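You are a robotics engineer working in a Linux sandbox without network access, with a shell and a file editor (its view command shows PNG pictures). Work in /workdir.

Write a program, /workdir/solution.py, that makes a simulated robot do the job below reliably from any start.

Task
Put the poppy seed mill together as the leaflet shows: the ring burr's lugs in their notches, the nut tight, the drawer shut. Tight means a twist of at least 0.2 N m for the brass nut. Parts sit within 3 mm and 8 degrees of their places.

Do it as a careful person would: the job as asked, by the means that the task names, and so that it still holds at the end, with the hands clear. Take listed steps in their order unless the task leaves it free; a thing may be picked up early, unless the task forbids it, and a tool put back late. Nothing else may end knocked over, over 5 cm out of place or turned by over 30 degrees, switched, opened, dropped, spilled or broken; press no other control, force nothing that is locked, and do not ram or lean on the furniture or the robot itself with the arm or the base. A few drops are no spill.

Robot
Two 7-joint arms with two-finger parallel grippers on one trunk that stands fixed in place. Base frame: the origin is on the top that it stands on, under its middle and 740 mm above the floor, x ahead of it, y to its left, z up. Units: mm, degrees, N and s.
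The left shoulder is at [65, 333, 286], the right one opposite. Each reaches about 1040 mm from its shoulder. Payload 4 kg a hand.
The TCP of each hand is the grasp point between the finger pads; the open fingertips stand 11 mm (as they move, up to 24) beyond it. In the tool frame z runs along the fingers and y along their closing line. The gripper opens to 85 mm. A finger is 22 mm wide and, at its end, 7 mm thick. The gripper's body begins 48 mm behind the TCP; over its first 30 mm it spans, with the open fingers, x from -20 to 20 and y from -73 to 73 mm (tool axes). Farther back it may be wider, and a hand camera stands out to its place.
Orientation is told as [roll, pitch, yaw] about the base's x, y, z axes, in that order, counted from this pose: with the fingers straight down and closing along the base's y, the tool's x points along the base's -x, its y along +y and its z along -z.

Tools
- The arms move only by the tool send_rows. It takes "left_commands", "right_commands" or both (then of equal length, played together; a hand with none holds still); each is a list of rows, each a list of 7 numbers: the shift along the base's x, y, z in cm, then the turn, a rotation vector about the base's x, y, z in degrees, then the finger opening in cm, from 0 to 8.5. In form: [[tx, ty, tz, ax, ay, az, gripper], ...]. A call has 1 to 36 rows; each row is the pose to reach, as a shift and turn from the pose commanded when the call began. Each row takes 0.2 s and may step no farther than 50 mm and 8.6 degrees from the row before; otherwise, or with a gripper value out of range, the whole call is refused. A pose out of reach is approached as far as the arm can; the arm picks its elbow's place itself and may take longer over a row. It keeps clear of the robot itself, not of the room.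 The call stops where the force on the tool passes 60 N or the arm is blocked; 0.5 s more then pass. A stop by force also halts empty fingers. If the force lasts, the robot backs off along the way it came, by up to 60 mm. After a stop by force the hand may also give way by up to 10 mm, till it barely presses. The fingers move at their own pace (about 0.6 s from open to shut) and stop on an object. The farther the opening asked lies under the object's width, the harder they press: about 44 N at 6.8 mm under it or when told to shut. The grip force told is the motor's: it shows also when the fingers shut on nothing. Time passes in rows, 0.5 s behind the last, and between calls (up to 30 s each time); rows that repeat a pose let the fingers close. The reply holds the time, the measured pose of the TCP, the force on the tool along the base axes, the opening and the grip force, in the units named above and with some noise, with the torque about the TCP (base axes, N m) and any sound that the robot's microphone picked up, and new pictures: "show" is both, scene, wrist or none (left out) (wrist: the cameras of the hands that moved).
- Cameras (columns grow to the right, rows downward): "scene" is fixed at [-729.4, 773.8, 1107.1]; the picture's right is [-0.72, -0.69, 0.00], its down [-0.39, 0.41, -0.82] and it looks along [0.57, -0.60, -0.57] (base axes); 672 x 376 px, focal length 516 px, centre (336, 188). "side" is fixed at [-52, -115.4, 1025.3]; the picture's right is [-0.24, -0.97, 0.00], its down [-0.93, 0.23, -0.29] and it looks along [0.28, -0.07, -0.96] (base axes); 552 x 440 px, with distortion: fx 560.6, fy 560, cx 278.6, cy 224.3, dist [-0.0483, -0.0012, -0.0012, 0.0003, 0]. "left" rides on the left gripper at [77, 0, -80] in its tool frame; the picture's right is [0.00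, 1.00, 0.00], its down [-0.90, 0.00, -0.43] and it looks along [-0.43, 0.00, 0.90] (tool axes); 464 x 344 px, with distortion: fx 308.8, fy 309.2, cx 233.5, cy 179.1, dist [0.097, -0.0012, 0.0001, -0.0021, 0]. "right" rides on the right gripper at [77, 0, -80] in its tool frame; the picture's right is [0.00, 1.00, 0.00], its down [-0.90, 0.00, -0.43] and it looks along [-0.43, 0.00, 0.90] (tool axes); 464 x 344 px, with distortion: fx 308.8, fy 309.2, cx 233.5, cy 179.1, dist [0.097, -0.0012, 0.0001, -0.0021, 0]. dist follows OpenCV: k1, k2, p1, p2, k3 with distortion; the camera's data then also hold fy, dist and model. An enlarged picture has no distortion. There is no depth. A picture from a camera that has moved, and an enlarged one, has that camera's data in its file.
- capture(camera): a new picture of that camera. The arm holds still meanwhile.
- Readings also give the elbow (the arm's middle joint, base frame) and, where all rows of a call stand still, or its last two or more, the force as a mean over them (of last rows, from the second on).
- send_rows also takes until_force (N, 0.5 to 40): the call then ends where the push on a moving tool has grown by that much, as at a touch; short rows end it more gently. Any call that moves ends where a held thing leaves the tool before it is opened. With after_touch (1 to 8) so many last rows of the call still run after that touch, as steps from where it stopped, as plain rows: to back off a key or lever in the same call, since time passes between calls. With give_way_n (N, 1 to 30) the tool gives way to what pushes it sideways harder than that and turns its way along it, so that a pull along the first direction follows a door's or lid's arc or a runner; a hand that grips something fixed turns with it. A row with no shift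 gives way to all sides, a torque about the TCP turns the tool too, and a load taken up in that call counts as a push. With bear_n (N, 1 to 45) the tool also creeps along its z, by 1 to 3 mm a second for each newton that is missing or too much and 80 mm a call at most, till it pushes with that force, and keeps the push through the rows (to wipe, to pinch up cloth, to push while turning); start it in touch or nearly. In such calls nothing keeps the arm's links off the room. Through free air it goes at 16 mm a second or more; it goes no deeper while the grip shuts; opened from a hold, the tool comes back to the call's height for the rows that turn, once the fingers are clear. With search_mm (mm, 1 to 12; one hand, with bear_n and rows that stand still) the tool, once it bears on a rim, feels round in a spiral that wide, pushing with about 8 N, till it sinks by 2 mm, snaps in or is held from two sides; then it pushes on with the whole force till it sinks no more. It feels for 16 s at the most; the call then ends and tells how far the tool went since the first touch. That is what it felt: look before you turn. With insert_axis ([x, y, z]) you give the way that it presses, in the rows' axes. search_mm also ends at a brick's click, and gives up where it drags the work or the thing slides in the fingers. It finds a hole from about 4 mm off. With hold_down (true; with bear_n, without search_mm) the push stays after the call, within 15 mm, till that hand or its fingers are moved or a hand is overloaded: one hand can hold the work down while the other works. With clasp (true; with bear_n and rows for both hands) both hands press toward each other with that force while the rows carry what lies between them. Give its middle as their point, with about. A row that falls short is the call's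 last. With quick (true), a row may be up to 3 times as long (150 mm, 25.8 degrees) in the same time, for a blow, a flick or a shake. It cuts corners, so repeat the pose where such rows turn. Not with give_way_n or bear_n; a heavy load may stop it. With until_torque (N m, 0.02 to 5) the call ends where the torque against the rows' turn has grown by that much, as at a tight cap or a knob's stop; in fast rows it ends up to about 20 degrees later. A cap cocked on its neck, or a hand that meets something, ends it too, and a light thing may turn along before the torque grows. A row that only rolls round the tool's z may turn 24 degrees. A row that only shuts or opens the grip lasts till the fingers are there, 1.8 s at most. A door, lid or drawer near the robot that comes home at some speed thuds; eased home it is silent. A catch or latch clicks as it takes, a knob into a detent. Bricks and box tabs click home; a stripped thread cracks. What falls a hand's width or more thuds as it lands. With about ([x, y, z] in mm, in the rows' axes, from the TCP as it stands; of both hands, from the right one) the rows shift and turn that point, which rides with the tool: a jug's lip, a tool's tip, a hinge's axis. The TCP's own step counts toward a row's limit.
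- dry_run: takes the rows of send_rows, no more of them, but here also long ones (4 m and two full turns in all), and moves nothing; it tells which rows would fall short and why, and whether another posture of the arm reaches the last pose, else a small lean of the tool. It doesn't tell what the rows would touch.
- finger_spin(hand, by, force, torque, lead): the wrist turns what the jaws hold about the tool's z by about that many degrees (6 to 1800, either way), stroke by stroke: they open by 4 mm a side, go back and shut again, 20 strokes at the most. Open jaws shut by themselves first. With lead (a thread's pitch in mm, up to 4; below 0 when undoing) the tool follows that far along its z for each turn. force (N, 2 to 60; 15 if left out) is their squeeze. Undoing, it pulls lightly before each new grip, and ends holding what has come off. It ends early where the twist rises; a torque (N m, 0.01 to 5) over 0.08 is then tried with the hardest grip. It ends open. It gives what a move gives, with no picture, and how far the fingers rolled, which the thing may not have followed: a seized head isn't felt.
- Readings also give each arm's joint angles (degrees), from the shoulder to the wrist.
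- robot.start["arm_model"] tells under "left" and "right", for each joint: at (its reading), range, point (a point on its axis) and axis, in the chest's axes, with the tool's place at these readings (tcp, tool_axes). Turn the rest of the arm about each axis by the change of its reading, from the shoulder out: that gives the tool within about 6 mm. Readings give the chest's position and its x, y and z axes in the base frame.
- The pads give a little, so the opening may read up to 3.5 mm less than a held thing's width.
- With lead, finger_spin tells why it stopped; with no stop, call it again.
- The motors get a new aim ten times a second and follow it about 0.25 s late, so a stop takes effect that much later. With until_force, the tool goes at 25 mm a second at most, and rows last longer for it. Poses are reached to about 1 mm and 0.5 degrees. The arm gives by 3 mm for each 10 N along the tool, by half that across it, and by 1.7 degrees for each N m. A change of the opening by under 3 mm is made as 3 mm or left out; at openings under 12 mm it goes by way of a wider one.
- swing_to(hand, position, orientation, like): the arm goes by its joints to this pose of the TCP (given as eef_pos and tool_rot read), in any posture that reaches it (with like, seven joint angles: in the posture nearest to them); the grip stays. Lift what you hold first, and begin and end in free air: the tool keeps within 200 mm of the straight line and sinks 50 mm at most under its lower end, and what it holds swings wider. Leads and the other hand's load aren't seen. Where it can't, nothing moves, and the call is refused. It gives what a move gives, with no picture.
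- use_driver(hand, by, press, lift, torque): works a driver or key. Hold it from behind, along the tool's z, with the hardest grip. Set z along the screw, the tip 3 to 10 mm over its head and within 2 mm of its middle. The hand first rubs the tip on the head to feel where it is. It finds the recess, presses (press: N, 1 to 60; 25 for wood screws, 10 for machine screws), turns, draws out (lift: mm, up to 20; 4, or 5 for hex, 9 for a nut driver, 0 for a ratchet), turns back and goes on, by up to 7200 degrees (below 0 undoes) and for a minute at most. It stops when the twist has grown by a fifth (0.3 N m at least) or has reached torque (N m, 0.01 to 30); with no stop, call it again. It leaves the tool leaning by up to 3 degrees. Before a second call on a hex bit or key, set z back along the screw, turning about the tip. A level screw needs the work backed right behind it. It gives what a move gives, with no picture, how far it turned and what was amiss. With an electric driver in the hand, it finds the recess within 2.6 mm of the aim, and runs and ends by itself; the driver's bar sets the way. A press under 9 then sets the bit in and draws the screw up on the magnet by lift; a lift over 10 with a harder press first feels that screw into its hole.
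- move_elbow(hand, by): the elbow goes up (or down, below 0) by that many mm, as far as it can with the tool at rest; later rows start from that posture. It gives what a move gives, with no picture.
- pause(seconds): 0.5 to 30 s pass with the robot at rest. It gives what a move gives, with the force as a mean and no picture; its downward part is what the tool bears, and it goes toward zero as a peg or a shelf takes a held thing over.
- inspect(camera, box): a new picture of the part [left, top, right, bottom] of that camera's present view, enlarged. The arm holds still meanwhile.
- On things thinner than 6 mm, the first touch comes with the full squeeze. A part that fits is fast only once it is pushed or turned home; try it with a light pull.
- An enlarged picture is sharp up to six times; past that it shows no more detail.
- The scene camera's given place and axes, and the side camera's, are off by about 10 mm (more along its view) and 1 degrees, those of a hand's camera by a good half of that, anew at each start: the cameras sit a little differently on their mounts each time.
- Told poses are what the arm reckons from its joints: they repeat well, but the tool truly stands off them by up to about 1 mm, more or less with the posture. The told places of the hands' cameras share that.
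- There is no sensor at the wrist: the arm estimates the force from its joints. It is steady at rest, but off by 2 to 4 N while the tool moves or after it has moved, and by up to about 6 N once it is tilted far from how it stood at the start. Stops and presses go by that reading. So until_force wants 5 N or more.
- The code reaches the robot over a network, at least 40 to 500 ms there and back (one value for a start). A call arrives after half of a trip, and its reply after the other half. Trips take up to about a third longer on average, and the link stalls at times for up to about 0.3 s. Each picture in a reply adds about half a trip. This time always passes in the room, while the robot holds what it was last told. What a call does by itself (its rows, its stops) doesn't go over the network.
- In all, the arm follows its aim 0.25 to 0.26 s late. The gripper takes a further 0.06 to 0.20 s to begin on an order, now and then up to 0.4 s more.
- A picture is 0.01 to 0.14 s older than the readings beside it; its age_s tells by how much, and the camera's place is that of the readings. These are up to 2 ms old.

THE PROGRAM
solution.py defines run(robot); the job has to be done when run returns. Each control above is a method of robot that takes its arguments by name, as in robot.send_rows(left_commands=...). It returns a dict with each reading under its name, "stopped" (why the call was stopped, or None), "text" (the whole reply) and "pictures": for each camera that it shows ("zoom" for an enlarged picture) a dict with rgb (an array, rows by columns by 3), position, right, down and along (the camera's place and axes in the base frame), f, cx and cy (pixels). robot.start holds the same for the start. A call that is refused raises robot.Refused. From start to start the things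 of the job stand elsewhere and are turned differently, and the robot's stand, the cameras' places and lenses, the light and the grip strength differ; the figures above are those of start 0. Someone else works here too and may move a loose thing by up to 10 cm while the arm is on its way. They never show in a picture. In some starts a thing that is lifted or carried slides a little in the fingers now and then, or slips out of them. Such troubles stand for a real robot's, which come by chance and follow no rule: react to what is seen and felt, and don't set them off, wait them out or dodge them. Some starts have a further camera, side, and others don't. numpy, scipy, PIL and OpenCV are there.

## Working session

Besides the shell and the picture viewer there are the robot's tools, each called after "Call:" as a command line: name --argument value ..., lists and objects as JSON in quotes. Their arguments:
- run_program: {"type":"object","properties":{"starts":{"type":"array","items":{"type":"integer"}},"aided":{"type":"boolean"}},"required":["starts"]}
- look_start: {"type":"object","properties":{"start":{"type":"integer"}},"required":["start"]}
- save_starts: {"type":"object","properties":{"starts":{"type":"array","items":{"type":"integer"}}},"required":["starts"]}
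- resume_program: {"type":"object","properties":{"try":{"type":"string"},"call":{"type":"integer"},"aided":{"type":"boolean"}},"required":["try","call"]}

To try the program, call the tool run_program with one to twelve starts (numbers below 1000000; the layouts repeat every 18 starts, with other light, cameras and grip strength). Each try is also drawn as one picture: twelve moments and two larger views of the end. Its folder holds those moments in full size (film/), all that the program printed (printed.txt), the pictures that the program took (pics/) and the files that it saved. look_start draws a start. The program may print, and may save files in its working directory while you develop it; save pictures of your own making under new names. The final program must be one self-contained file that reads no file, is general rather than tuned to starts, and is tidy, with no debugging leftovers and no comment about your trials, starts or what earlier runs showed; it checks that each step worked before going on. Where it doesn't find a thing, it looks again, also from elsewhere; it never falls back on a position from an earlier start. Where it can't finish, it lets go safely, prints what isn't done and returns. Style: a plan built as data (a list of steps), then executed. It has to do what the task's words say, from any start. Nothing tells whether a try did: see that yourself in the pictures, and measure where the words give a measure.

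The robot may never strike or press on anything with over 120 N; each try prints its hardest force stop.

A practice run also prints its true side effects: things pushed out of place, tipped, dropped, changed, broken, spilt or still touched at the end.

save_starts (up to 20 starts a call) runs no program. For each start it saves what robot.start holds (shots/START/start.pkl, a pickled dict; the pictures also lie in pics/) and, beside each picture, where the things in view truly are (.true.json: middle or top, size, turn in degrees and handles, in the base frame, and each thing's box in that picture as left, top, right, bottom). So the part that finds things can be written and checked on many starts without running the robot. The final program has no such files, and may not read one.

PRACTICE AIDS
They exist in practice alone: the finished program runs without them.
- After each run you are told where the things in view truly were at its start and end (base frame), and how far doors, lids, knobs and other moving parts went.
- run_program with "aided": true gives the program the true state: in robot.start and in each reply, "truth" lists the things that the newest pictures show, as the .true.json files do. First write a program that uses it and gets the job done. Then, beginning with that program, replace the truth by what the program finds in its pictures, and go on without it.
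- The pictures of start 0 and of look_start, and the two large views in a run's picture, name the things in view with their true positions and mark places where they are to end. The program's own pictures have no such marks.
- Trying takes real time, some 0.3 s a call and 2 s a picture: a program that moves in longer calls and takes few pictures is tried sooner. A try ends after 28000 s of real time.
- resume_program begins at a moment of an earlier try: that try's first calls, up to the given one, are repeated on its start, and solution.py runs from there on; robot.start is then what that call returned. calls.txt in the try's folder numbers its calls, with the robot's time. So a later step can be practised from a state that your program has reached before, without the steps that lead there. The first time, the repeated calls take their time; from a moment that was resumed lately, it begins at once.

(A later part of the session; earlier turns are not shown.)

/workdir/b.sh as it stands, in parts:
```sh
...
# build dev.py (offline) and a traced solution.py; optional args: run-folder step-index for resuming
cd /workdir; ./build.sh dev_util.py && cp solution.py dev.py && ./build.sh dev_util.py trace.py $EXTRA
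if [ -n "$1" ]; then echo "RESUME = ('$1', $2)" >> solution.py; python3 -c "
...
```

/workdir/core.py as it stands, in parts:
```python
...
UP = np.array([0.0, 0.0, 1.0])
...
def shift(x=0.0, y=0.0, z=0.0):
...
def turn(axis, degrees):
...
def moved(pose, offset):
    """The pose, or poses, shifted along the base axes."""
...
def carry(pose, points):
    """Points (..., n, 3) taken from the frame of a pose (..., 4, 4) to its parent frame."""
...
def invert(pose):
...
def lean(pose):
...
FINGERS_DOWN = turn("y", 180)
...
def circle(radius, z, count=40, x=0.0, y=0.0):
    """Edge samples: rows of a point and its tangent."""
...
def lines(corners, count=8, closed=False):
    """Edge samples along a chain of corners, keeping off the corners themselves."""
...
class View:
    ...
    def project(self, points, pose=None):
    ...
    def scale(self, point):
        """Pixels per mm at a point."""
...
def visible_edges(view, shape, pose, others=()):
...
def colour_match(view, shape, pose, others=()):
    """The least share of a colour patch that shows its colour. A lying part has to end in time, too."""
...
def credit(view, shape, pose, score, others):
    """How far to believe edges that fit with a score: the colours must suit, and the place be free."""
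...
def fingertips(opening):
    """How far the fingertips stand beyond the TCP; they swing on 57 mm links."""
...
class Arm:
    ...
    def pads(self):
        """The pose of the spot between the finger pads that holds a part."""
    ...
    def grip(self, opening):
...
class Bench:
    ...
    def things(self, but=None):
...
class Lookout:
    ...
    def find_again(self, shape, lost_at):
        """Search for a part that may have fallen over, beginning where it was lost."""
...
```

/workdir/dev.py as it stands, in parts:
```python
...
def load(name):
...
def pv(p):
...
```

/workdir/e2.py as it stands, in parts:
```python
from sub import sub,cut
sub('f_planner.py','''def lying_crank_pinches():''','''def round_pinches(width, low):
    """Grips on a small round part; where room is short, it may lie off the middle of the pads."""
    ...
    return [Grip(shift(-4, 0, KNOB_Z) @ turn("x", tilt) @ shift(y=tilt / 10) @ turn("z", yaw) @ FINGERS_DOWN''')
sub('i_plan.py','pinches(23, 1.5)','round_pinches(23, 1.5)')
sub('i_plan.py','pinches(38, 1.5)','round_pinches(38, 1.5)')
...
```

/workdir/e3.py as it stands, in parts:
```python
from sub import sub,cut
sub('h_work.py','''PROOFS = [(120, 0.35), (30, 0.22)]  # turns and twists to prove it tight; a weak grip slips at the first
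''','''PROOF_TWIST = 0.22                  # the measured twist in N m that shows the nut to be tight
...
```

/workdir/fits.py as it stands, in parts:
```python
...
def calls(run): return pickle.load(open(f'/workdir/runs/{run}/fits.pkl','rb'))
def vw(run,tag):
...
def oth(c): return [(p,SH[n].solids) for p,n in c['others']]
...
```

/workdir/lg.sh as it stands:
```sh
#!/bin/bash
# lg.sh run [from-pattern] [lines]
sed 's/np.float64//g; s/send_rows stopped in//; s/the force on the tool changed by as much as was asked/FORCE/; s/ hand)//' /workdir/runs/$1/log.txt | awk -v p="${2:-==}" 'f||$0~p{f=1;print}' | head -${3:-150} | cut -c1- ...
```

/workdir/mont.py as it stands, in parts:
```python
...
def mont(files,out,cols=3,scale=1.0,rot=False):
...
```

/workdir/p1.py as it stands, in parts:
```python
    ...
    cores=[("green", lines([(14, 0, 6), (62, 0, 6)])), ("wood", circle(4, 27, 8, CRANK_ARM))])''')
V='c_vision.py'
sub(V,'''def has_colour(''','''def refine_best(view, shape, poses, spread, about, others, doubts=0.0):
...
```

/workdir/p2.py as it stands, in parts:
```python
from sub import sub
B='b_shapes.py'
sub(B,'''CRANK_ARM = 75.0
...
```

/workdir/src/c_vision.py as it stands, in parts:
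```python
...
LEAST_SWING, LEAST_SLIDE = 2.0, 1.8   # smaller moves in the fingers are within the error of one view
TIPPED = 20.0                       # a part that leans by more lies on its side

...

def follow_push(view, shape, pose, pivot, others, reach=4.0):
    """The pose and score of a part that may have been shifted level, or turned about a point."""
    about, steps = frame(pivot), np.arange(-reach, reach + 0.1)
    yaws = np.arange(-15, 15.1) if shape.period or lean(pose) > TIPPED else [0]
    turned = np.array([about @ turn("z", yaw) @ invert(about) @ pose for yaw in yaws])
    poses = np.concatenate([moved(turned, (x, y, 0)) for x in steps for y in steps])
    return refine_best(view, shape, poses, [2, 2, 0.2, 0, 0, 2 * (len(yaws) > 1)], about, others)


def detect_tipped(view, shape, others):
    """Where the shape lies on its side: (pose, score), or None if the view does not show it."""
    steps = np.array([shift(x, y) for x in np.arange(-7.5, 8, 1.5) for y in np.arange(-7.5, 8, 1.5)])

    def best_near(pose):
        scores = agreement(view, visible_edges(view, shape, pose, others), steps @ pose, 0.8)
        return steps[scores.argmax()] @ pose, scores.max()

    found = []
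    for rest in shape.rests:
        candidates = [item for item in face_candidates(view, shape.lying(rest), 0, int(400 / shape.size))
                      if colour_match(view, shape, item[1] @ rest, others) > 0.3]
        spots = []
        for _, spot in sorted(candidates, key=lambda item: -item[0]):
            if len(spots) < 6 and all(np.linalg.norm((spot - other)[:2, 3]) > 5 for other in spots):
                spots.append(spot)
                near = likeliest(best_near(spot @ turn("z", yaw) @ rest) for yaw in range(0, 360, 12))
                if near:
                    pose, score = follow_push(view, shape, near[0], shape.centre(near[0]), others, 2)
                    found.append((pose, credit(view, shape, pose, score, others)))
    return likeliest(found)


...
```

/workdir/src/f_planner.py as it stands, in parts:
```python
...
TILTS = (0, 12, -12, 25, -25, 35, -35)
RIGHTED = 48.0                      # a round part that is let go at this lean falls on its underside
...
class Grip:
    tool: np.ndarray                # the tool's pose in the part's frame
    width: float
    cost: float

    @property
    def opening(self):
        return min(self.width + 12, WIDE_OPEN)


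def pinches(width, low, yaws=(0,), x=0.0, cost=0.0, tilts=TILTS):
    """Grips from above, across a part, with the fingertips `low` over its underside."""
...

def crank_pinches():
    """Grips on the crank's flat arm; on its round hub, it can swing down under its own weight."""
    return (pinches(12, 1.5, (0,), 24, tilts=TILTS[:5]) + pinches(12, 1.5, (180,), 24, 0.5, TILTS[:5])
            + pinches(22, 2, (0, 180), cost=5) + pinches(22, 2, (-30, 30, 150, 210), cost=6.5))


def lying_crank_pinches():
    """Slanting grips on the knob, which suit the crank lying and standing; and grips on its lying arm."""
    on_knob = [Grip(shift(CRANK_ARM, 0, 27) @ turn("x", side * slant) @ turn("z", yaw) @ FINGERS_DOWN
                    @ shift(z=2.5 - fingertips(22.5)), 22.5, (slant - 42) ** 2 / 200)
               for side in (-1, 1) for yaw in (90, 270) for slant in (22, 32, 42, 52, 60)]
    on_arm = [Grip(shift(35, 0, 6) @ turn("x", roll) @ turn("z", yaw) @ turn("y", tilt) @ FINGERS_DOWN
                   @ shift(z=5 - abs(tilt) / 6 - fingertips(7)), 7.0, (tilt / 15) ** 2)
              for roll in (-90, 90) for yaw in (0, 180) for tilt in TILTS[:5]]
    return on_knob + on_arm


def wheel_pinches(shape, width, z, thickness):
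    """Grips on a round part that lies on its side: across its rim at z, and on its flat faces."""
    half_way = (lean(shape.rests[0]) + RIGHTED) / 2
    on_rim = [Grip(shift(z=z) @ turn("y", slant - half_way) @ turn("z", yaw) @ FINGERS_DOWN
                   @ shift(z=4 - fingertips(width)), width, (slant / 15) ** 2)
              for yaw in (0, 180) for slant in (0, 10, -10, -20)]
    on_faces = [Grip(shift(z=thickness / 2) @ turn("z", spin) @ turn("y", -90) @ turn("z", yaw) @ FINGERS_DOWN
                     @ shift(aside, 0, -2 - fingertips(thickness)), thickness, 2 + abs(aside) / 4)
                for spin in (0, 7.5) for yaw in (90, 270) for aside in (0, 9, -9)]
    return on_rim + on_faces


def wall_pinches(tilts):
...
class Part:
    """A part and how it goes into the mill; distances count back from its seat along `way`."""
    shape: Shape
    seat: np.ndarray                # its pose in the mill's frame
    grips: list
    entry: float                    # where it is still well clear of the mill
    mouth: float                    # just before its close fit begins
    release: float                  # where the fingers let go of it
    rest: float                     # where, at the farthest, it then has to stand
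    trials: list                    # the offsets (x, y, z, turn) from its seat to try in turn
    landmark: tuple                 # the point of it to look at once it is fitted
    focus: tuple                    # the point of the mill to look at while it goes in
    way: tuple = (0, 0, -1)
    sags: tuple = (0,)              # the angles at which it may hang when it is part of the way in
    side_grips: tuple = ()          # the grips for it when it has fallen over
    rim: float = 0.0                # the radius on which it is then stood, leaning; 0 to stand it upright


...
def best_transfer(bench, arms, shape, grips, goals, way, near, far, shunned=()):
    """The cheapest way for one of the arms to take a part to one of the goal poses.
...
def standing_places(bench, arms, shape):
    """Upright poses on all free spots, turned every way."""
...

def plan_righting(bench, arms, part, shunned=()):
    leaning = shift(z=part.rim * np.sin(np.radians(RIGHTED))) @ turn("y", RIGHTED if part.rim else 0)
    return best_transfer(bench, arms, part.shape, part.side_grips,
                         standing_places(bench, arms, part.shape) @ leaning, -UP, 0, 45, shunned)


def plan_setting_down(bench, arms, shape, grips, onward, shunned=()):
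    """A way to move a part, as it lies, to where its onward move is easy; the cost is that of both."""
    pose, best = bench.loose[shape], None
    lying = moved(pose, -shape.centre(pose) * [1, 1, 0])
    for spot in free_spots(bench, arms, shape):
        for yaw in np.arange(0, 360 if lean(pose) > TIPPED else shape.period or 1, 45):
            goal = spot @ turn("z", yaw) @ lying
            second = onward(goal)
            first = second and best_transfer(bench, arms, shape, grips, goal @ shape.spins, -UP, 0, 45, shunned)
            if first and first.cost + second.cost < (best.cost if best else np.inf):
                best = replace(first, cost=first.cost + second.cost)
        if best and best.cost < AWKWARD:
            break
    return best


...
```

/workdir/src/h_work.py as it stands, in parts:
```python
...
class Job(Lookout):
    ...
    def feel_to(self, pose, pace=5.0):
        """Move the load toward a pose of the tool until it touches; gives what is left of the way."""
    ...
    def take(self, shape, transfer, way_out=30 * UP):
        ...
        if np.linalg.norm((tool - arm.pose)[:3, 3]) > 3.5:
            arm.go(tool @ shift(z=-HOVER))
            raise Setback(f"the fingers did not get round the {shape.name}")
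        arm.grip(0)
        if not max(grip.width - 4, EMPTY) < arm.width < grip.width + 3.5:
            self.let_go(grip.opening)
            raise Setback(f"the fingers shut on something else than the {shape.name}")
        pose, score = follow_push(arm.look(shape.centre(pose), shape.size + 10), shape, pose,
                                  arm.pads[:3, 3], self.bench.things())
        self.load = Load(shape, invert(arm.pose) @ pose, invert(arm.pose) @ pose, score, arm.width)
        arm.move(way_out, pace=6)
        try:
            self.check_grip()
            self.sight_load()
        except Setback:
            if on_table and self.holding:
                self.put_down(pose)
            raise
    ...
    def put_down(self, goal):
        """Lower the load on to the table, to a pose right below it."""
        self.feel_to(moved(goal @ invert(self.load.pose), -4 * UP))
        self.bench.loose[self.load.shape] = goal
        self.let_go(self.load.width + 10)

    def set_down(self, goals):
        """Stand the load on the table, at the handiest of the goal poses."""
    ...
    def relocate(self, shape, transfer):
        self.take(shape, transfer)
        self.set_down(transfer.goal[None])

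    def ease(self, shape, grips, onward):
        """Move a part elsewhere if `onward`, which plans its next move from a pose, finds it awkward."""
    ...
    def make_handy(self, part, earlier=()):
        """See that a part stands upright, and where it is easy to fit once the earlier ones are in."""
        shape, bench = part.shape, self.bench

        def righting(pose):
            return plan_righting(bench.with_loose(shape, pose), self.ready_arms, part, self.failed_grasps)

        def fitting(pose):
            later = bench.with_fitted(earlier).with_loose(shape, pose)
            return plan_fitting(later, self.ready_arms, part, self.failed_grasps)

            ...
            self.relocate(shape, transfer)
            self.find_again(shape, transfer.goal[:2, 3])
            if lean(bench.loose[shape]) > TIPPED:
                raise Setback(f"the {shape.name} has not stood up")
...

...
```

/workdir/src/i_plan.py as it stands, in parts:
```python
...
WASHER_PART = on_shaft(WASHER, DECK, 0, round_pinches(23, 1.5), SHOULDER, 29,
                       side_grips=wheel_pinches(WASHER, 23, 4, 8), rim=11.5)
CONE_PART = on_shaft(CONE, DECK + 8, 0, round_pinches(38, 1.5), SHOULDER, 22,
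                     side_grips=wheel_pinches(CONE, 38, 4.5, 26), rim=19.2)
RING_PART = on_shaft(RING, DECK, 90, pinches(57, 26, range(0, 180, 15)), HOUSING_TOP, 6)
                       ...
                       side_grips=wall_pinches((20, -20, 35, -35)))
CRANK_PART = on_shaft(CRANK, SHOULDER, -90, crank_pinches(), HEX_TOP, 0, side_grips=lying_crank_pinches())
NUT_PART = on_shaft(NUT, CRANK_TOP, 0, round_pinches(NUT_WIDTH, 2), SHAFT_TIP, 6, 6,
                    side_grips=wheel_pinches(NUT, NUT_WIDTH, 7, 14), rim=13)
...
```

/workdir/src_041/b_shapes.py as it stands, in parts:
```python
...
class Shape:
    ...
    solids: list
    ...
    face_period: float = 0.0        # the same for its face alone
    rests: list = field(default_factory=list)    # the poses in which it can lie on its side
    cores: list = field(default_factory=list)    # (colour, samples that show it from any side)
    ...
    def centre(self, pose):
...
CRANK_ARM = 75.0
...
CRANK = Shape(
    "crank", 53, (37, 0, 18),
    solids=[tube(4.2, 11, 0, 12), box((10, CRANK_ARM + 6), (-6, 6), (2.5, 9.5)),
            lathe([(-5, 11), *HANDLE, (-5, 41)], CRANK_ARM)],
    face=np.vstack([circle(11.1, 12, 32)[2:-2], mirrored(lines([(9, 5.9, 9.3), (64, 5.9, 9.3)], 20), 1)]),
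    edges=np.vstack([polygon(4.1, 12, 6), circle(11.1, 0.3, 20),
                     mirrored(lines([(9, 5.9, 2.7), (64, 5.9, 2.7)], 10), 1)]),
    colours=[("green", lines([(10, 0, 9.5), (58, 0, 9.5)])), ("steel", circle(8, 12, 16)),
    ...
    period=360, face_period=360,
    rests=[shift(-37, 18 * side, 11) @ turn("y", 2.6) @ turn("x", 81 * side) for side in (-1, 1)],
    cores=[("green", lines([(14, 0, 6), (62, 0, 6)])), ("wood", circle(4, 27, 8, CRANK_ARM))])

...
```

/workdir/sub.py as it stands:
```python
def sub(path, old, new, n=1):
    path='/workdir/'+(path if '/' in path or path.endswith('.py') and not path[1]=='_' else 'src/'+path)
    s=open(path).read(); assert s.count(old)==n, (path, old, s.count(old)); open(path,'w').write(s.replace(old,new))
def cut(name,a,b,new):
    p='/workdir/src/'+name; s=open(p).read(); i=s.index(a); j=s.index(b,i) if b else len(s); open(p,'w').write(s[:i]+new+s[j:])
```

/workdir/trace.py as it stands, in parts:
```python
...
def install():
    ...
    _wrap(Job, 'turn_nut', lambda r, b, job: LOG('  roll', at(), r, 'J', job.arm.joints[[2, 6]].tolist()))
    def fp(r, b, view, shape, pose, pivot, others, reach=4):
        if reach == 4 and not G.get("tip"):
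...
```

```bash
cd /workdir && rm -rf src_045 && cp -r src src_045 && cat > ed.py <<'EOF'
from sub import sub,cut
sub('b_shapes.py','''    rests=[shift(-37, 18 * side, 11) @ turn("y", 2.6) @ turn("x", 81 * side) for side in (-1, 1)],
''','''    rests=[*[shift(-37, 18 * side, 11) @ turn("y", 2.6) @ turn("x", 81 * side) for side in (-1, 1)],
           shift(-41, 0, 15) @ turn("y", -19.6) @ turn("x", 180)],
''')
sub('b_shapes.py','# the poses in which it can lie on its side','# the poses in which it can lie after a fall')
sub('c_vision.py','''def follow_push(view, shape, pose, pivot, others, reach=4.0):''','''def follow_push(view, shape, pose, pivot, others, reach=4.0, play=15.0):''')
sub('c_vision.py','''    yaws = np.arange(-15, 15.1) if shape''','''    yaws = np.arange(-play, play + 0.1) if shape''')
sub('c_vision.py','"""Where the shape lies on its side: (pose','"""Where the shape lies fallen over: (pose')
sub('c_vision.py','# a part that leans by more lies on its side','# a part that leans by more has fallen over')
sub('f_planner.py','''    cost: float

    @property
    def opening''','''    cost: float
    play: float = 15.0              # how far the part may turn as the pads shut; flat sides do not

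    @property
    def opening''')
cut('f_planner.py','def crank_pinches','def wheel_pinches','''def crank_pinches():
    """Grips on the crank's flat arm; on its round hub, it can swing down under its own weight."""
    on_arm = pinches(12, 1.5, (0,), 24, tilts=TILTS[:5]) + pinches(12, 1.5, (180,), 24, 0.5, TILTS[:5])
    on_hub = pinches(22, 2, (0, 180), cost=5) + pinches(22, 2, (-30, 30, 150, 210), cost=6.5)
    return [replace(grip, play=0) for grip in on_arm] + on_hub


def fallen_crank_pinches():
    """Slanting grips on the knob, which suit the crank lying and standing; and grips on its arm."""
    on_knob = [Grip(shift(CRANK_ARM, 0, 27) @ turn("x", side * slant) @ turn("z", yaw) @ FINGERS_DOWN
                    @ shift(z=2.5 - fingertips(22.5)), 22.5, (slant - 42) ** 2 / 200)
               for side in (-1, 1) for yaw in (90, 270) for slant in (22, 32, 42, 52, 60)]
    on_arm = [Grip(shift(35, 0, 6) @ turn("x", roll) @ turn("z", yaw) @ turn("y", tilt) @ FINGERS_DOWN
                   @ shift(z=5 - abs(tilt) / 6 - fingertips(width)), width, (tilt / 15) ** 2, play=0)
              for roll, width in ((-90, 7), (90, 7), (180, 12)) for yaw in (0, 180) for tilt in TILTS[:5]]
    return on_knob + on_arm


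def crank_stances():
    """The crank upright, and rolled so far from upside down that it falls on its side."""
    return [shift(), *[shift(z=16.2) @ turn("y", -12.2) @ turn("x", roll) for roll in (-135, 135)]]


def wheel_stances(radius):
    """A round part leaning on its rim, from where it falls on its underside."""
    return [shift(z=radius * np.sin(np.radians(RIGHTED))) @ turn("y", RIGHTED)]


''')
sub('f_planner.py','''    rim: float = 0.0                # the radius on which it is then stood, leaning; 0 to stand it upright
''','''    stances: tuple = (shift(),)     # the poses on the table in which it is then let go
''')
cut('f_planner.py','def plan_righting','def plan_setting_down','''def plan_righting(bench, arms, part, shunned=()):
    places, fallen = standing_places(bench, arms, part.shape), bench.loose[part.shape]
    goals = np.concatenate([places @ stance for stance in part.stances if lean(stance) < lean(fallen)])
    return best_transfer(bench, arms, part.shape, part.side_grips, goals, -UP, 0, 45, shunned)


''')
sub('i_plan.py','rim=11.5','stances=wheel_stances(11.5)')
sub('i_plan.py','rim=19.2','stances=wheel_stances(19.2)')
sub('i_plan.py','rim=13','stances=wheel_stances(13)')
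sub('i_plan.py','HEX_TOP, 0, side_grips=lying_crank_pinches())','HEX_TOP, 0,\n                      side_grips=fallen_crank_pinches(), stances=crank_stances())')
sub('h_work.py','''arm.pads[:3, 3], self.bench.things())
''','''arm.pads[:3, 3], self.bench.things(), play=grip.play)
''')
sub('h_work.py','''        """Lower the load on to the table, to a pose right below it."""
        self.feel_to(moved(goal @ invert(self.load.pose), -4 * UP))
        self.bench.loose[self.load.shape] = goal
''','''        """Lower the load on to the table, to a pose right below it; it is to be looked for anew."""
        self.feel_to(moved(goal @ invert(self.load.pose), -4 * UP))
''')
sub('h_work.py','''        self.set_down(transfer.goal[None])
''','''        self.set_down(transfer.goal[None])
        self.find_again(shape, shape.centre(transfer.goal)[:2])
''')
sub('h_work.py','''            self.find_again(shape, transfer.goal[:2, 3])
''','')
sub('trace.py','pivot, others, reach=4):','pivot, others, reach=4, play=15):')
EOF
python3 ed.py && ./b.sh && cat > t31.py <<'EOF'
from fits import *
run='044_start418'; C=calls(run)
for c in C:
    if c['fn']=='detect' and c['shape']=='crank' and int(c['view'][:3])>=40:
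        v=vw(run,c['view']); o=oth(c)
        r=detect_tipped(v,CRANK,o)
        print(c['view'], c['result'] and (np.round(pv(c['result'][0]))[[0,1,5]].tolist(), round(c['result'][1],2)), r and (np.round(pv(r[0])).tolist(), round(lean(r[0])), round(r[1],2)),flush=True)
EOF
python3 t31.py; ./lg.sh 044_start418 "put the crank" 60
```

```text
048_l ([55.0, -148.0, 139.0], np.float64(0.86)) ([35.0, -135.0, 11.0, 81.0, 3.0, 133.0], 81, np.float64(0.31))
049_l ([55.0, -148.0, 139.0], np.float64(0.89)) ([48.0, -143.0, 15.0, 180.0, -20.0, 137.0], 160, np.float64(0.68))
053_l None None
054_l None None
056_l None None
057_l None None
058_l None None
059_l None None
060_l None None
061_l None None
062_l None None
063_l None None
064_l None ([236.0, 18.0, 15.0, 180.0, -20.0, -110.0], 160, np.float64(0.75))
065_r None None
066_r None None
067_r ([234.0, 23.0, -116.0], np.float64(0.68)) ([236.0, 21.0, 15.0, 180.0, -20.0, -110.0], 160, np.float64(0.79))
068_r None None
069_r ([235.0, 20.0, -114.0], np.float64(0.85)) ([236.0, 20.0, 15.0, -180.0, -20.0, -111.0], 160, np.float64(0.77))
070_r None None
071_r None None
075_r None None
076_r None None
080_r None ([219.0, 3.0, 11.0, -81.0, 3.0, 95.0], 81, np.float64(0.67))
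081_r None ([220.0, 2.0, 11.0, -81.0, 3.0, 95.0], 81, np.float64(0.73))
083_r None ([219.0, 2.0, 11.0, -81.0, 3.0, 96.0], 81, np.float64(0.6))
084_r None ([219.0, 3.0, 11.0, -81.0, 3.0, 96.0], 81, np.float64(0.65))
085_r None ([148.0, 21.0, 11.0, -81.0, 3.0, 73.0], 81, np.float64(0.64))
086_r None None
087_l None None
088_l None ([220.0, 0.0, 11.0, -81.0, 3.0, 96.0], 81, np.float64(0.57))
089_l None None
090_l ([217.0, -4.0, 99.0], np.float64(0.43)) None
099_l ([231.0, 52.0, -60.0], np.float64(0.98)) ([230.0, 55.0, 15.0, 180.0, -20.0, -60.0], 160, np.float64(0.86))
100_r ([232.0, 54.0, -60.0], np.float64(0.91)) ([232.0, 54.0, 15.0, 180.0, -20.0, -61.0], 160, np.float64(0.85))
101_r ([232.0, 54.0, -60.0], np.float64(0.9)) ([232.0, 54.0, 15.0, 180.0, -20.0, -60.0], 160, np.float64(0.82))
105_r ([214.0, 20.0, 1.0], np.float64(0.9)) ([214.0, 20.0, 15.0, 180.0, -20.0, 1.0], 160, np.float64(0.89))
106_r ([214.0, 20.0, 2.0], np.float64(0.91)) ([214.0, 20.0, 15.0, 180.0, -20.0, 2.0], 160, np.float64(0.88))
110_r ([214.0, 21.0, -6.0], np.float64(0.9)) ([214.0, 21.0, 15.0, 180.0, -20.0, -7.0], 160, np.float64(0.84))
111_r ([214.0, 21.0, -6.0], np.float64(0.91)) ([214.0, 21.0, 15.0, 180.0, -20.0, -6.0], 160, np.float64(0.81))
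116_r None None
117_r ([226.0, -157.0, -14.0], np.float64(0.51)) None
118_r None ([86.0, 36.0, 15.0, 180.0, -20.0, 63.0], 160, np.float64(0.44))
119_r None None
120_l None None
121_l None None
122_l None None
123_l ([203.0, -191.0, -11.0], np.float64(0.47)) None
124_l None None
Still running in the background as job /tmp/bash_jobs.1000/21aa9dc46924 (pid 12242).
```

```bash
cd /workdir && kill -- -$(cat /tmp/bash_jobs.1000/21aa9dc46924/pid); cat fits.py | head -40; cat > t30.py <<'EOF'
from fits import *
run='044_start418'; C=calls(run)
true=shift(236,20.5,15)@turn('z',-110.5)@turn('y',-19.6)@turn('x',180)
ims=[]
for c in C:
    if c['fn']=='detect' and c['shape']=='crank' and c['view'][:3] in ('056','057','058','060','064','067','070','071'):
        v=vw(run,c['view']); o=oth(c)
        p,s=follow_push(v,CRANK,true,CRANK.centre(true),o)
        cols=[round(colour_match(v,replace(CRANK,cores=[k]),p,o),2) for k in CRANK.cores+[("green", lines([(68,0,4),(80,0,4)]))]]
        print(c['view'],round(s,2),cols,round(credit(v,CRANK,p,s,o),2))
        im=np.clip(v.rgb,0,255).astype(np.uint8)[:,:,::-1].copy(); m=v.project(CRANK.centre(p)[None])[0]; r=int(62*v.scale(CRANK.centre(p)))
        k=350/(2*r)
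        im=cv2.resize(cv2.getRectSubPix(im,(2*r,2*r),tuple(map(float,m))),(350,350),interpolation=cv2.INTER_CUBIC)
        for q in v.project(carry(p,visible_edges(v,CRANK,p,o)[:,:3])): cv2.circle(im,tuple(((q-m)*k+175).astype(int)),0,(0,0,255),-1)
        for q in v.project(carry(p,CRANK.cores[1][1][:,:3])): cv2.circle(im,tuple(((q-m)*k+175).astype(int)),1,(255,0,0),-1)
        ims.append(im)
mont(ims,'v/a.png',4,1)
EOF
python3 t30.py
```

```text
"""fits.py run cols scale tag[:fn] ...  -> v/a.png with the recorded fits drawn"""
import sys; sys.path.insert(0,'/workdir')
from dev import *
from mont import mont
SH={s.name:s for s in PARTS+[MILL]}
def calls(run): return pickle.load(open(f'/workdir/runs/{run}/fits.pkl','rb'))
def vw(run,tag):
    import glob
    return load(glob.glob(f'/workdir/runs/{run}/v{tag[:3]}_*.pkl')[0])
def oth(c): return [(p,SH[n].solids) for p,n in c['others']]
def draw(v,items,label=''):
    im=np.clip(v.rgb,0,255).astype(np.uint8)[:,:,::-1].copy(); k=2 if im.shape[1]<600 else 1
    im=cv2.resize(im,None,fx=k,fy=k,interpolation=cv2.INTER_CUBIC)
    for sh,pose,others in items:
        e=visible_edges(v,sh,pose,others)
        for u,w in v.project(carry(pose,e[:,:3])): cv2.circle(im,(int((u+.5)*k*16-8),int((w+.5)*k*16-8)),28,(0,0,255),-1,cv2.LINE_AA,4)
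    cv2.putText(im,label,(5,30),0,1,(255,0,255),2); return im
if __name__=='__main__':
    ims=[]; run=sys.argv[1]
    for t in sys.argv[4:]:
        if ':' in t: run,t=t.split(':')
        C=calls(run); v=vw(run,t)
        ims.append(draw(v,[(SH[c['shape']],c['result'][0],oth(c)) for c in C if c['view'][:3]==t and c['result']],t))
    mont(ims,'v/a.png',int(sys.argv[2]),float(sys.argv[3]))
056_l 0.81 [1, np.float64(0.0), 1] 0.0
057_l 0.84 [1, np.float64(0.0), 1] 0.0
058_l 0.8 [1, np.float64(0.0), 1] 0.0
060_l 0.81 [1, 1, 1] 0.0
064_l 0.8 [1, np.float64(0.94), 1] 0.75
067_r 0.88 [1, 0.0, 0.0] 0.78
070_r 0.95 [1, np.float64(0.0), 1] 0.0
071_r 0.95 [1, np.float64(0.0), 1] 0.0
```

View /workdir/v/a.png

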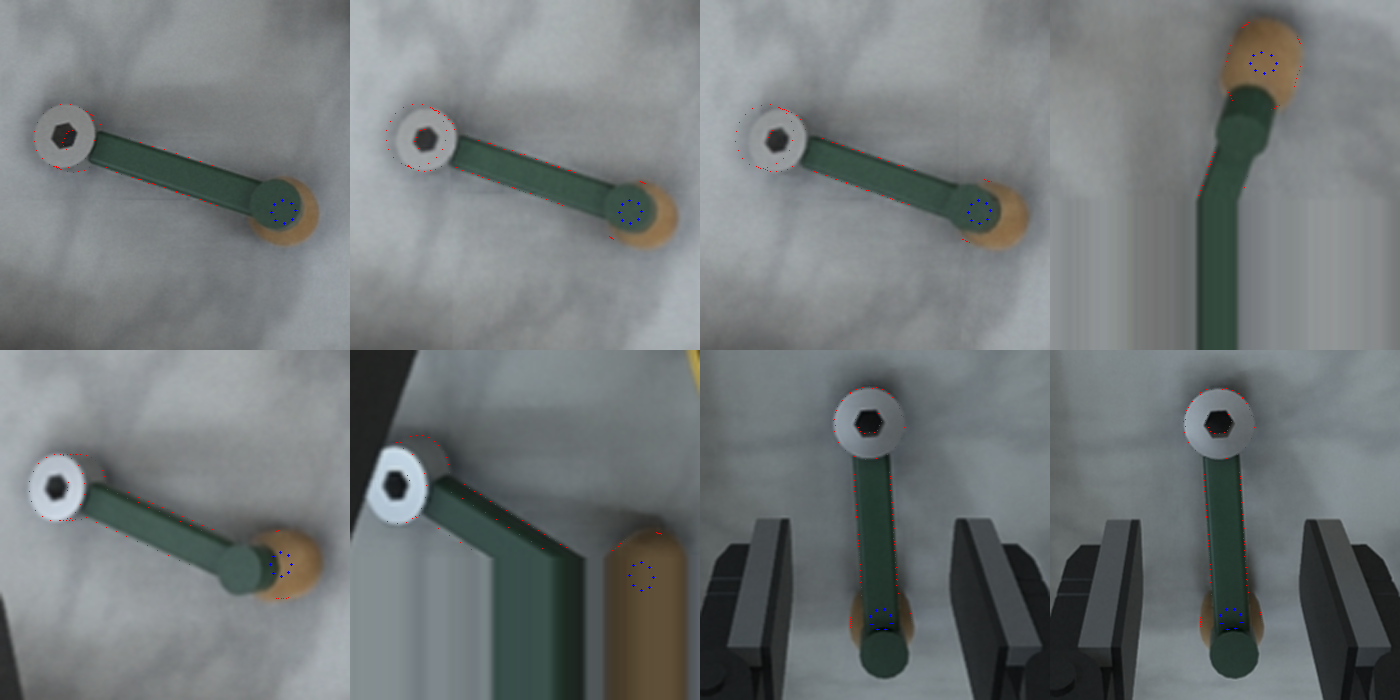

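```bash
cd /workdir && cat > ed.py <<'EOF'
from sub import sub,cut
sub('b_shapes.py','''    cores=[("green", lines([(14, 0, 6), (62, 0, 6)])), ("wood", circle(4, 27, 8, CRANK_ARM))])''',
'''    cores=[("green", lines([(14, 0, 6), (62, 0, 6)])), ("green", circle(3, 5, 8, CRANK_ARM)),
           ("wood", circle(9, 29, 12, CRANK_ARM))])''')
EOF
python3 ed.py && ./b.sh && cat > t31.py <<'EOF'
from fits import *
run='044_start418'; C=calls(run)
for c in C:
    if c['fn']=='detect' and c['shape']=='crank' and c['view'][:3] in sys.argv[1:]:
        v=vw(run,c['view']); o=oth(c)
        r=detect_tipped(v,CRANK,o)
        print(c['view'], c['result'] and (np.round(pv(c['result'][0]))[[0,1,5]].tolist(), round(float(c['result'][1]),2)), r and (np.round(pv(r[0])).tolist(), round(lean(r[0])), round(float(r[1]),2)),flush=True)
EOF
(python3 t31.py 049 056 057 058 064 069 070 071 076 > o1.txt &  python3 t31.py 080 081 083 084 088 099 100 105 110 > o2.txt; wait); cat o1.txt o2.txt
```

```text
049_l ([55.0, -148.0, 139.0], 0.89) None
056_l None ([236.0, 18.0, 15.0, -180.0, -20.0, -110.0], 160, 0.71)
057_l None ([237.0, 22.0, 15.0, -180.0, -20.0, -110.0], 160, 0.52)
058_l None None
064_l None ([236.0, 18.0, 15.0, 180.0, -20.0, -110.0], 160, 0.8)
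069_r ([235.0, 20.0, -114.0], 0.85) ([236.0, 20.0, 15.0, -180.0, -20.0, -111.0], 160, 0.77)
070_r None None
071_r None None
076_r None None
080_r None ([219.0, 3.0, 11.0, -81.0, 3.0, 95.0], 81, 0.66)
081_r None ([220.0, 2.0, 11.0, -81.0, 3.0, 95.0], 81, 0.73)
083_r None ([219.0, 2.0, 11.0, -81.0, 3.0, 96.0], 81, 0.6)
084_r None ([219.0, 3.0, 11.0, -81.0, 3.0, 96.0], 81, 0.65)
088_l None ([220.0, 0.0, 11.0, -81.0, 3.0, 96.0], 81, 0.57)
099_l ([231.0, 52.0, -60.0], 0.98) None
100_r ([232.0, 54.0, -60.0], 0.91) None
105_r ([214.0, 20.0, 1.0], 0.9) None
110_r ([214.0, 21.0, -6.0], 0.9) None
```

```bash
cd /workdir && cat > ed.py <<'EOF'
from sub import sub,cut
sub('b_shapes.py','''circle(11.1, 0.3, 20),
''','''circle(11.1, 0.3, 20), circle(8, 2.3, 16, CRANK_ARM),
''')
EOF
python3 ed.py && ./b.sh 044_start418 9; (python3 t31.py 049 056 057 058 064 069 > o1.txt &  python3 t31.py 080 083 088 099 105 > o2.txt; wait); cat o1.txt o2.txt; ./lg.sh 044_start418 "put the crank" 32
```

```text
resume call 204
049_l ([55.0, -148.0, 139.0], 0.89) None
056_l None None
057_l None ([237.0, 22.0, 15.0, -180.0, -20.0, -110.0], 160, 0.59)
058_l None ([236.0, 18.0, 15.0, 180.0, -20.0, -110.0], 160, 0.76)
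064_l None ([236.0, 18.0, 15.0, -180.0, -20.0, -110.0], 160, 0.78)
069_r ([235.0, 20.0, -114.0], 0.85) ([236.0, 20.0, 15.0, -180.0, -20.0, -111.0], 160, 0.77)
080_r None ([219.0, 3.0, 11.0, -81.0, 3.0, 96.0], 81, 0.64)
083_r None ([219.0, 2.0, 11.0, -81.0, 3.0, 96.0], 81, 0.58)
088_l None ([220.0, 0.0, 11.0, -81.0, 3.0, 96.0], 81, 0.55)
099_l ([231.0, 52.0, -60.0], 0.98) None
105_r ([214.0, 20.0, 1.0], 0.9) None
== #204 t446 put the crank on the shaft's hexagon cpu 110
take #204 t446 crank left cost 0.3 lean 0
  detect 048_l seed drawer None
  detect 048_l crank ([54.7, -147.7, -0.0, 138.6], 0.86)
  detect 049_l crank ([54.7, -147.8, -0.0, 138.6], 0.89)
  push 050_l crank [0.6, -0.6, 0.8] 0.96
  slide 051_l crank [0.7, 0.1, 0.0, 0.0, -16.2, -0.0] 0.92 w 22.5
  taken #217 t479 w 22.5 22.7 in hand [-1.7, 0.0, 0.1, 0.4, 16.4, 0.9]
  slide 052_l crank [-1.6, -0.1, 7.7, 0.0, -24.0, 0.0] 0.86 w 22.5
!! #220 t485 put the crank on the shaft's hexagon: the crank has slid in the fingers
    #222  row 10 (left: FORCE
  feel #222 t494 left [0.8, 0.1, -10.2] part [-108.7, 166.4, 6.2, 0.0, 0.2, 0.2] F [1.9, -0.1, 1.5]
set down #224 t496 48
take #226 t499 crank left cost 0.6 lean 0
  detect 053_l seed drawer ([93.2, 42.6, 0.0, -12.0], 0.21)
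  detect 053_l crank None
  detect 054_l crank None
  push 054_l crank [1.7, 9.0, -14.8] 0.14
!! #232 t509 put the crank on the shaft's hexagon: the crank is gone from its place
  mill 055_l [0.2, 0.1, -0.0, 0.0, 0.0, 0.0]
  along 055_l crank [-0.1, -0.2, 142.1, 0.0, 0.2, -89.6] 0.0
  detect 056_l crank None
  tipped 056_l crank None
  detect 057_l crank None
  tipped 057_l crank None
  detect 058_l crank None
  tipped 058_l crank None
  detect 059_l crank None
  tipped 059_l crank None
  detect 060_l crank None
  tipped 060_l crank None
  detect 061_l crank None
```

Call:
resume_program --try "044_start418" --call 226

```text
start 418: the program ran to its end; ended at 1953 s after 858 calls; force stops 0; side effects: none; picture: runs/046_start418/film.png
truly, at the start (base frame, mm): thrust washer middle [205.0, -295.0, 4.0], turned -94.0 degrees; cone burr middle [214.0, -231.0, 13.0], turned 33.0 degrees; ring burr middle [345.0, -290.0, 17.0], turned 102.0 degrees; brass funnel middle [316.0, 23.0, 20.0], turned 62.0 degrees; crank middle [26.0, -121.0, 21.0], turned 139.0 degrees; seed drawer middle [123.0, 47.0, 19.0], turned -20.0 degrees; brass nut middle [193.0, -343.0, 7.0], turned 73.0 degrees; leaflet middle [532.0, -164.0, 133.0], turned -91.0 degrees
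truly, at the end (base frame, mm): cone burr middle [320.0, -145.0, 79.0], turned 45.0 degrees; ring burr middle [320.0, -144.0, 75.0], turned 91.0 degrees; brass funnel middle [326.0, -136.0, 112.0], turned 32.0 degrees; crank middle [320.0, -186.0, 149.0], turned -90.0 degrees; seed drawer middle [123.0, 47.0, 19.0], turned -20.0 degrees; brass nut middle [193.0, -343.0, 7.0], turned 73.0 degrees; leaflet middle [534.0, 465.0, 133.0], turned -90.0 degrees; iced cake board middle [270.0, 465.0, 11.0], turned -90.0 degrees; biscuit rack middle [335.0, 705.0, 10.0], turned -90.0 degrees; gingerbread roof middle [165.0, 672.0, 10.0], turned -90.0 degrees
#211 t510 put the crank on the shaft's hexagon: the crank is gone from its place
#299 t879 put the crank on the shaft's hexagon: the crank has not stood up
#428 t1105 put the crank on the shaft's hexagon: the crank does not go in
#519 t1217 put the crank on the shaft's hexagon: the crank does not go in
#568 t1306 put the crank on the shaft's hexagon: the crank is not on its seat
#646 t1374 put the crank on the shaft's hexagon: the crank does not go in
#739 t1502 put the crank on the shaft's hexagon: the crank does not go in
#830 t1616 put the crank on the shaft's hexagon: the crank does not go in
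#922 t1738 put the crank on the shaft's hexagon: the crank does not go in
#989 t1841 put the crank on the shaft's hexagon: the crank is not on its seat
#1004 t1858 put the crank on the shaft's hexagon: the crank has slid in the fingers
#1058 t1940 put the crank on the shaft's hexagon: the crank is not on its seat
#1060 t1943 Not done: put the crank on the shaft's hexagon; put the nut on the thread; screw the nut tight; put the drawer in its opening; push the drawer shut.
```

```bash
cd /workdir && ./lg.sh 046_start418 "==" 130 | grep -v "None$"
```

```text
== #205 t500 put the crank on the shaft's hexagon cpu 1
take #205 t500 crank left cost 0.4 lean 0
  push 001_l crank [1.5, -3.3, 14.0] 0.03
!! #211 t510 put the crank on the shaft's hexagon: the crank is gone from its place
  mill 002_l [0.5, -0.5, 0.0, 0.0, 0.0, 0.0]
  along 002_l crank [-0.1, -0.8, 142.5, -0.2, -0.5, -89.4] 0.0
  tipped 005_l crank ([235.7, 18.2, 15.0, -180.0, -19.6, -109.7], 0.79)
take #232 t575 crank right cost 0.8 lean 180
  detect 006_r seed drawer ([113.0, 20.0, -0.0, 69.4], 0.69)
  tipped 007_r crank ([236.4, 20.4, 15.0, 180.0, -19.6, -110.0], 0.59)
  push 007_r crank [-2.2, 0.1, 0.2] 0.78
  push 008_r crank [0.2, 1.0, 0.0] 0.79
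  slide 009_r crank [-0.2, -0.1, 0.0, -0.0, 0.0, 0.1] 0.83 w 12.0
  taken #248 t634 w 12.0 22.7 in hand [0.4, 0.5, 0.1, 0.5, 0.0, -0.1]
    #250  row 10 (right: FORCE
  feel #250 t641 left [-0.1, -0.2, -4.7] part [-191.7, -41.7, 16.9, 134.9, -12.3, -29.8] F [-1.6, 0.7, -0.5]
set down #252 t643 1
  detect 011_l crank ([83.9, 24.4, 0.0, 71.8], 0.46)
  detect 012_l crank ([134.7, -189.0, -0.0, -19.6], 0.3)
  tipped 012_l crank ([147.6, 18.0, 11.0, -81.0, 2.6, 73.8], 0.56)
  detect 015_l crank ([127.2, -186.4, -0.0, -19.9], 0.42)
  tipped 016_l crank ([133.6, -180.9, 11.0, 81.0, 2.6, -19.2], 0.61)
!! #299 t879 put the crank on the shaft's hexagon: the crank has not stood up
take #301 t900 crank left cost 2.2 lean 90
  detect 018_l brass nut ([197.3, -336.5, -0.0, 0.0], 0.56)
  tipped 019_l crank ([134.1, -181.8, 11.0, 81.0, 2.6, -19.0], 0.6)
  push 019_l crank [1.1, 0.0, -0.1] 0.57
  push 020_l crank [-0.5, -0.1, -0.0] 0.71
  slide 021_l crank [0.1, -0.0, -0.0, 0.0, 0.0, -0.1] 0.68 w 8.0
  taken #314 t943 w 8.0 22.8 in hand [-0.7, -0.3, 0.6, -0.0, 0.4, -0.1]
    #316  row 10 (left: FORCE
  feel #316 t950 left [-0.9, 0.4, -3.7] part [-70.0, 207.1, 10.6, 80.9, 2.4, -64.3] F [0.1, -1.1, 0.9]
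set down #318 t952 1
  tipped 022_l crank ([251.8, 60.7, 11.0, 81.0, 2.6, -64.8], 0.74)
take #326 t964 crank left cost 0.5 lean 42
  tipped 024_l crank ([251.8, 60.7, 11.0, 81.0, 2.6, -64.8], 0.84)
  push 025_l crank [0.8, -0.0, -0.1] 0.74
  slide 026_l crank [-0.3, -0.3, 0.0, -0.0, 0.0, 0.2] 0.76 w 22.5
  taken #338 t994 w 22.5 22.5 in hand [0.8, -0.1, 0.5, 0.1, -0.8, -0.3]
    #340  row 10 (left: FORCE
  feel #340 t1002 left [0.2, 0.2, -6.1] part [-208.3, 34.4, 2.2, -0.3, -0.0, -30.0] F [0.4, 0.1, -1.1]
set down #342 t1004 1
  detect 027_l crank ([111.1, -112.2, -0.0, -29.3], 0.95)
take #351 t1014 crank left cost 0.8 lean 0
  detect 028_l crank ([111.0, -111.8, -0.0, -29.2], 0.84)
  detect 029_l crank ([111.4, -111.7, -0.0, -29.2], 0.88)
  push 030_l crank [0.4, 0.1, -0.0] 0.82
  slide 031_l crank [0.3, 0.4, -0.0, -0.0, -0.0, -0.0] 0.88 w 12.0
  taken #365 t1047 w 12.0 22.0 in hand [0.1, -0.0, -0.0, -0.1, 0.2, -0.4]
  slide 032_l crank [0.7, 0.3, -0.0, 0.0, 0.0, -0.0] 0.82 w 12.0
  feel #368 t1051 left [0.4, -0.6, 0.6] part [-0.3, 0.7, 163.5, 0.1, 0.2, -90.0] F [0.4, -0.3, -1.5]
  feel #372 t1055 left [0.3, 0.4, 0.5] part [-0.4, -0.3, 142.6, -0.4, 0.2, -90.0] F [-0.1, 0.5, -1.0]
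  slide 033_l crank [0.4, -0.1, 0.0, -0.0, -0.0, -0.1] 0.78 w 12.0
  mill 034_l [-0.1, 0.4, -0.0, 0.0, 0.0, 0.0]
    #378  row 6 (left: FORCE
  feel #378 t1060 left [0.1, 0.3, -5.8] part [-0.0, -0.2, 130.6, 0.3, -0.4, -90.1] F [1.9, -0.3, 1.3]
  feel #379 t1062 left [0.6, -0.5, 0.9] part [-0.6, 1.1, 142.3, -0.1, 0.5, -90.2] F [-1.8, -0.9, -1.0]
  slide 035_l crank [0.5, 0.2, 0.0, 0.0, 0.0, -0.0] 0.81 w 12.0
  mill 036_l [-0.2, -0.2, -0.0, 0.0, 0.0, -0.0]
    #385  row 7 (left: FORCE
  feel #385 t1067 left [-0.0, 0.0, -6.0] part [-0.1, -0.3, 130.9, 0.0, -0.2, -90.2] F [-0.2, -0.1, 2.3]
  feel #386 t1068 left [-0.2, -0.2, 1.1] part [-0.1, -0.9, 142.0, -0.1, 0.2, -88.3] F [-1.0, -0.3, -2.5]
  slide 037_l crank [-0.0, 0.2, 0.0, 0.0, -0.0, 0.0] 0.82 w 12.0
  mill 038_l [-0.3, -0.1, 0.0, 0.0, 0.0, -0.0]
    #392  row 5 (left: FORCE
  feel #392 t1073 left [-0.6, -0.0, -14.0] part [0.3, -1.2, 138.9, 0.1, -0.3, -88.3] F [-0.5, 0.1, 0.3]
  feel #393 t1074 left [0.4, 0.1, -0.0] part [-0.8, 1.0, 143.1, -0.1, 0.3, -91.5] F [0.5, 0.7, 0.2]
  slide 039_l crank [-0.2, -0.2, 0.0, -0.0, -0.0, -0.2] 0.81 w 12.0
  mill 040_l [-0.1, 0.1, 0.0, 0.0, 0.0, 0.0]
    #399  row 6 (left: FORCE
  feel #399 t1079 left [-0.1, 0.7, -6.0] part [-0.0, 0.3, 130.8, 0.1, -0.4, -91.5] F [0.3, -0.7, 2.7]
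  feel #400 t1080 left [0.2, -1.0, 0.5] part [0.7, 1.2, 142.6, -0.1, 0.1, -90.0] F [0.6, -1.1, -1.1]
  slide 041_l crank [0.3, -0.2, -0.0, -0.0, -0.0, -0.2] 0.84 w 12.0
  mill 042_l [-0.0, 0.1, -0.0, 0.0, 0.0, -0.0]
    #406  row 7 (left: FORCE
  feel #406 t1085 left [0.7, 0.3, -5.8] part [0.4, -0.3, 130.7, 0.2, -0.1, -90.0] F [-0.6, -0.6, 1.4]
  feel #407 t1086 left [-0.8, -0.4, -0.7] part [-0.1, 0.4, 143.6, 0.3, -0.1, -90.0] F [1.1, 0.2, -1.5]
  slide 043_l crank [0.3, 0.0, 0.0, -0.0, -0.0, -0.1] 0.82 w 12.0
  mill 044_l [0.0, 0.1, 0.0, 0.0, 0.0, -0.0]
    #413  row 7 (left: FORCE
  feel #413 t1092 left [-0.5, -0.0, -6.0] part [-0.3, -0.0, 130.9, 0.1, -0.3, -90.2] F [-0.5, 0.2, 2.6]
  feel #414 t1093 left [1.0, -0.3, 0.4] part [-1.0, -1.6, 142.7, 0.1, 0.1, -92.5] F [-0.1, 0.1, -1.2]
  slide 045_l crank [-0.3, -0.2, 0.0, -0.0, -0.0, -0.2] 0.82 w 12.0
  mill 046_l [-0.2, 0.1, -0.0, 0.0, 0.0, -0.0]
    #420  row 4 (left: FORCE
  feel #420 t1098 left [-0.5, -0.7, -15.4] part [0.4, -1.2, 140.4, -0.1, 0.3, -92.6] F [0.0, 2.5, 0.1]
  feel #421 t1098 left [0.7, 3.0, 0.0] part [-0.9, -1.3, 142.6, 0.2, -0.7, -87.2] F [2.3, 1.4, -1.7]
  slide 047_l crank [-0.5, -0.2, -0.0, 0.0, -0.0, 0.0] 0.81 w 12.0
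  mill 048_l [-0.1, 0.0, -0.1, 0.0, 0.0, 0.0]
    #427  row 6 (left: FORCE
  feel #427 t1103 left [-0.4, 1.5, -5.8] part [0.1, 0.4, 130.5, -0.2, -0.4, -87.4] F [1.7, -3.6, 0.7]
!! #428 t1105 put the crank on the shaft's hexagon: the crank does not go in
  feel #430 t1112 left [0.4, 0.9, -3.8] part [-213.2, 15.6, -0.3, -0.2, -0.2, -0.2] F [-0.7, 0.6, 6.4]
set down #432 t1115 48
  mill 049_l [-0.0, 0.1, -0.0, 0.0, 0.0, 0.0]
  along 049_l crank [-0.1, 0.1, 140.7, 0.2, -2.1, -91.0] 0.0
  detect 050_l crank ([107.3, -132.2, -0.0, 0.4], 0.96)
take #442 t1126 crank left cost 0.9 lean 0
  detect 051_l crank ([107.6, -131.6, 0.0, 0.3], 0.87)
  detect 052_l crank ([107.5, -131.6, -0.0, 0.4], 0.88)
  push 053_l crank [0.4, 0.0, -0.0] 0.83
  slide 054_l crank [-0.0, 0.0, -0.0, 0.0, 0.0, -0.0] 0.87 w 12.0
  taken #456 t1155 w 12.0 23.1 in hand [0.9, -0.2, -0.0, -0.2, -0.0, -0.0]
  slide 055_l crank [-0.8, -0.5, 0.0, -0.0, -0.0, -0.0] 0.82 w 12.0
```

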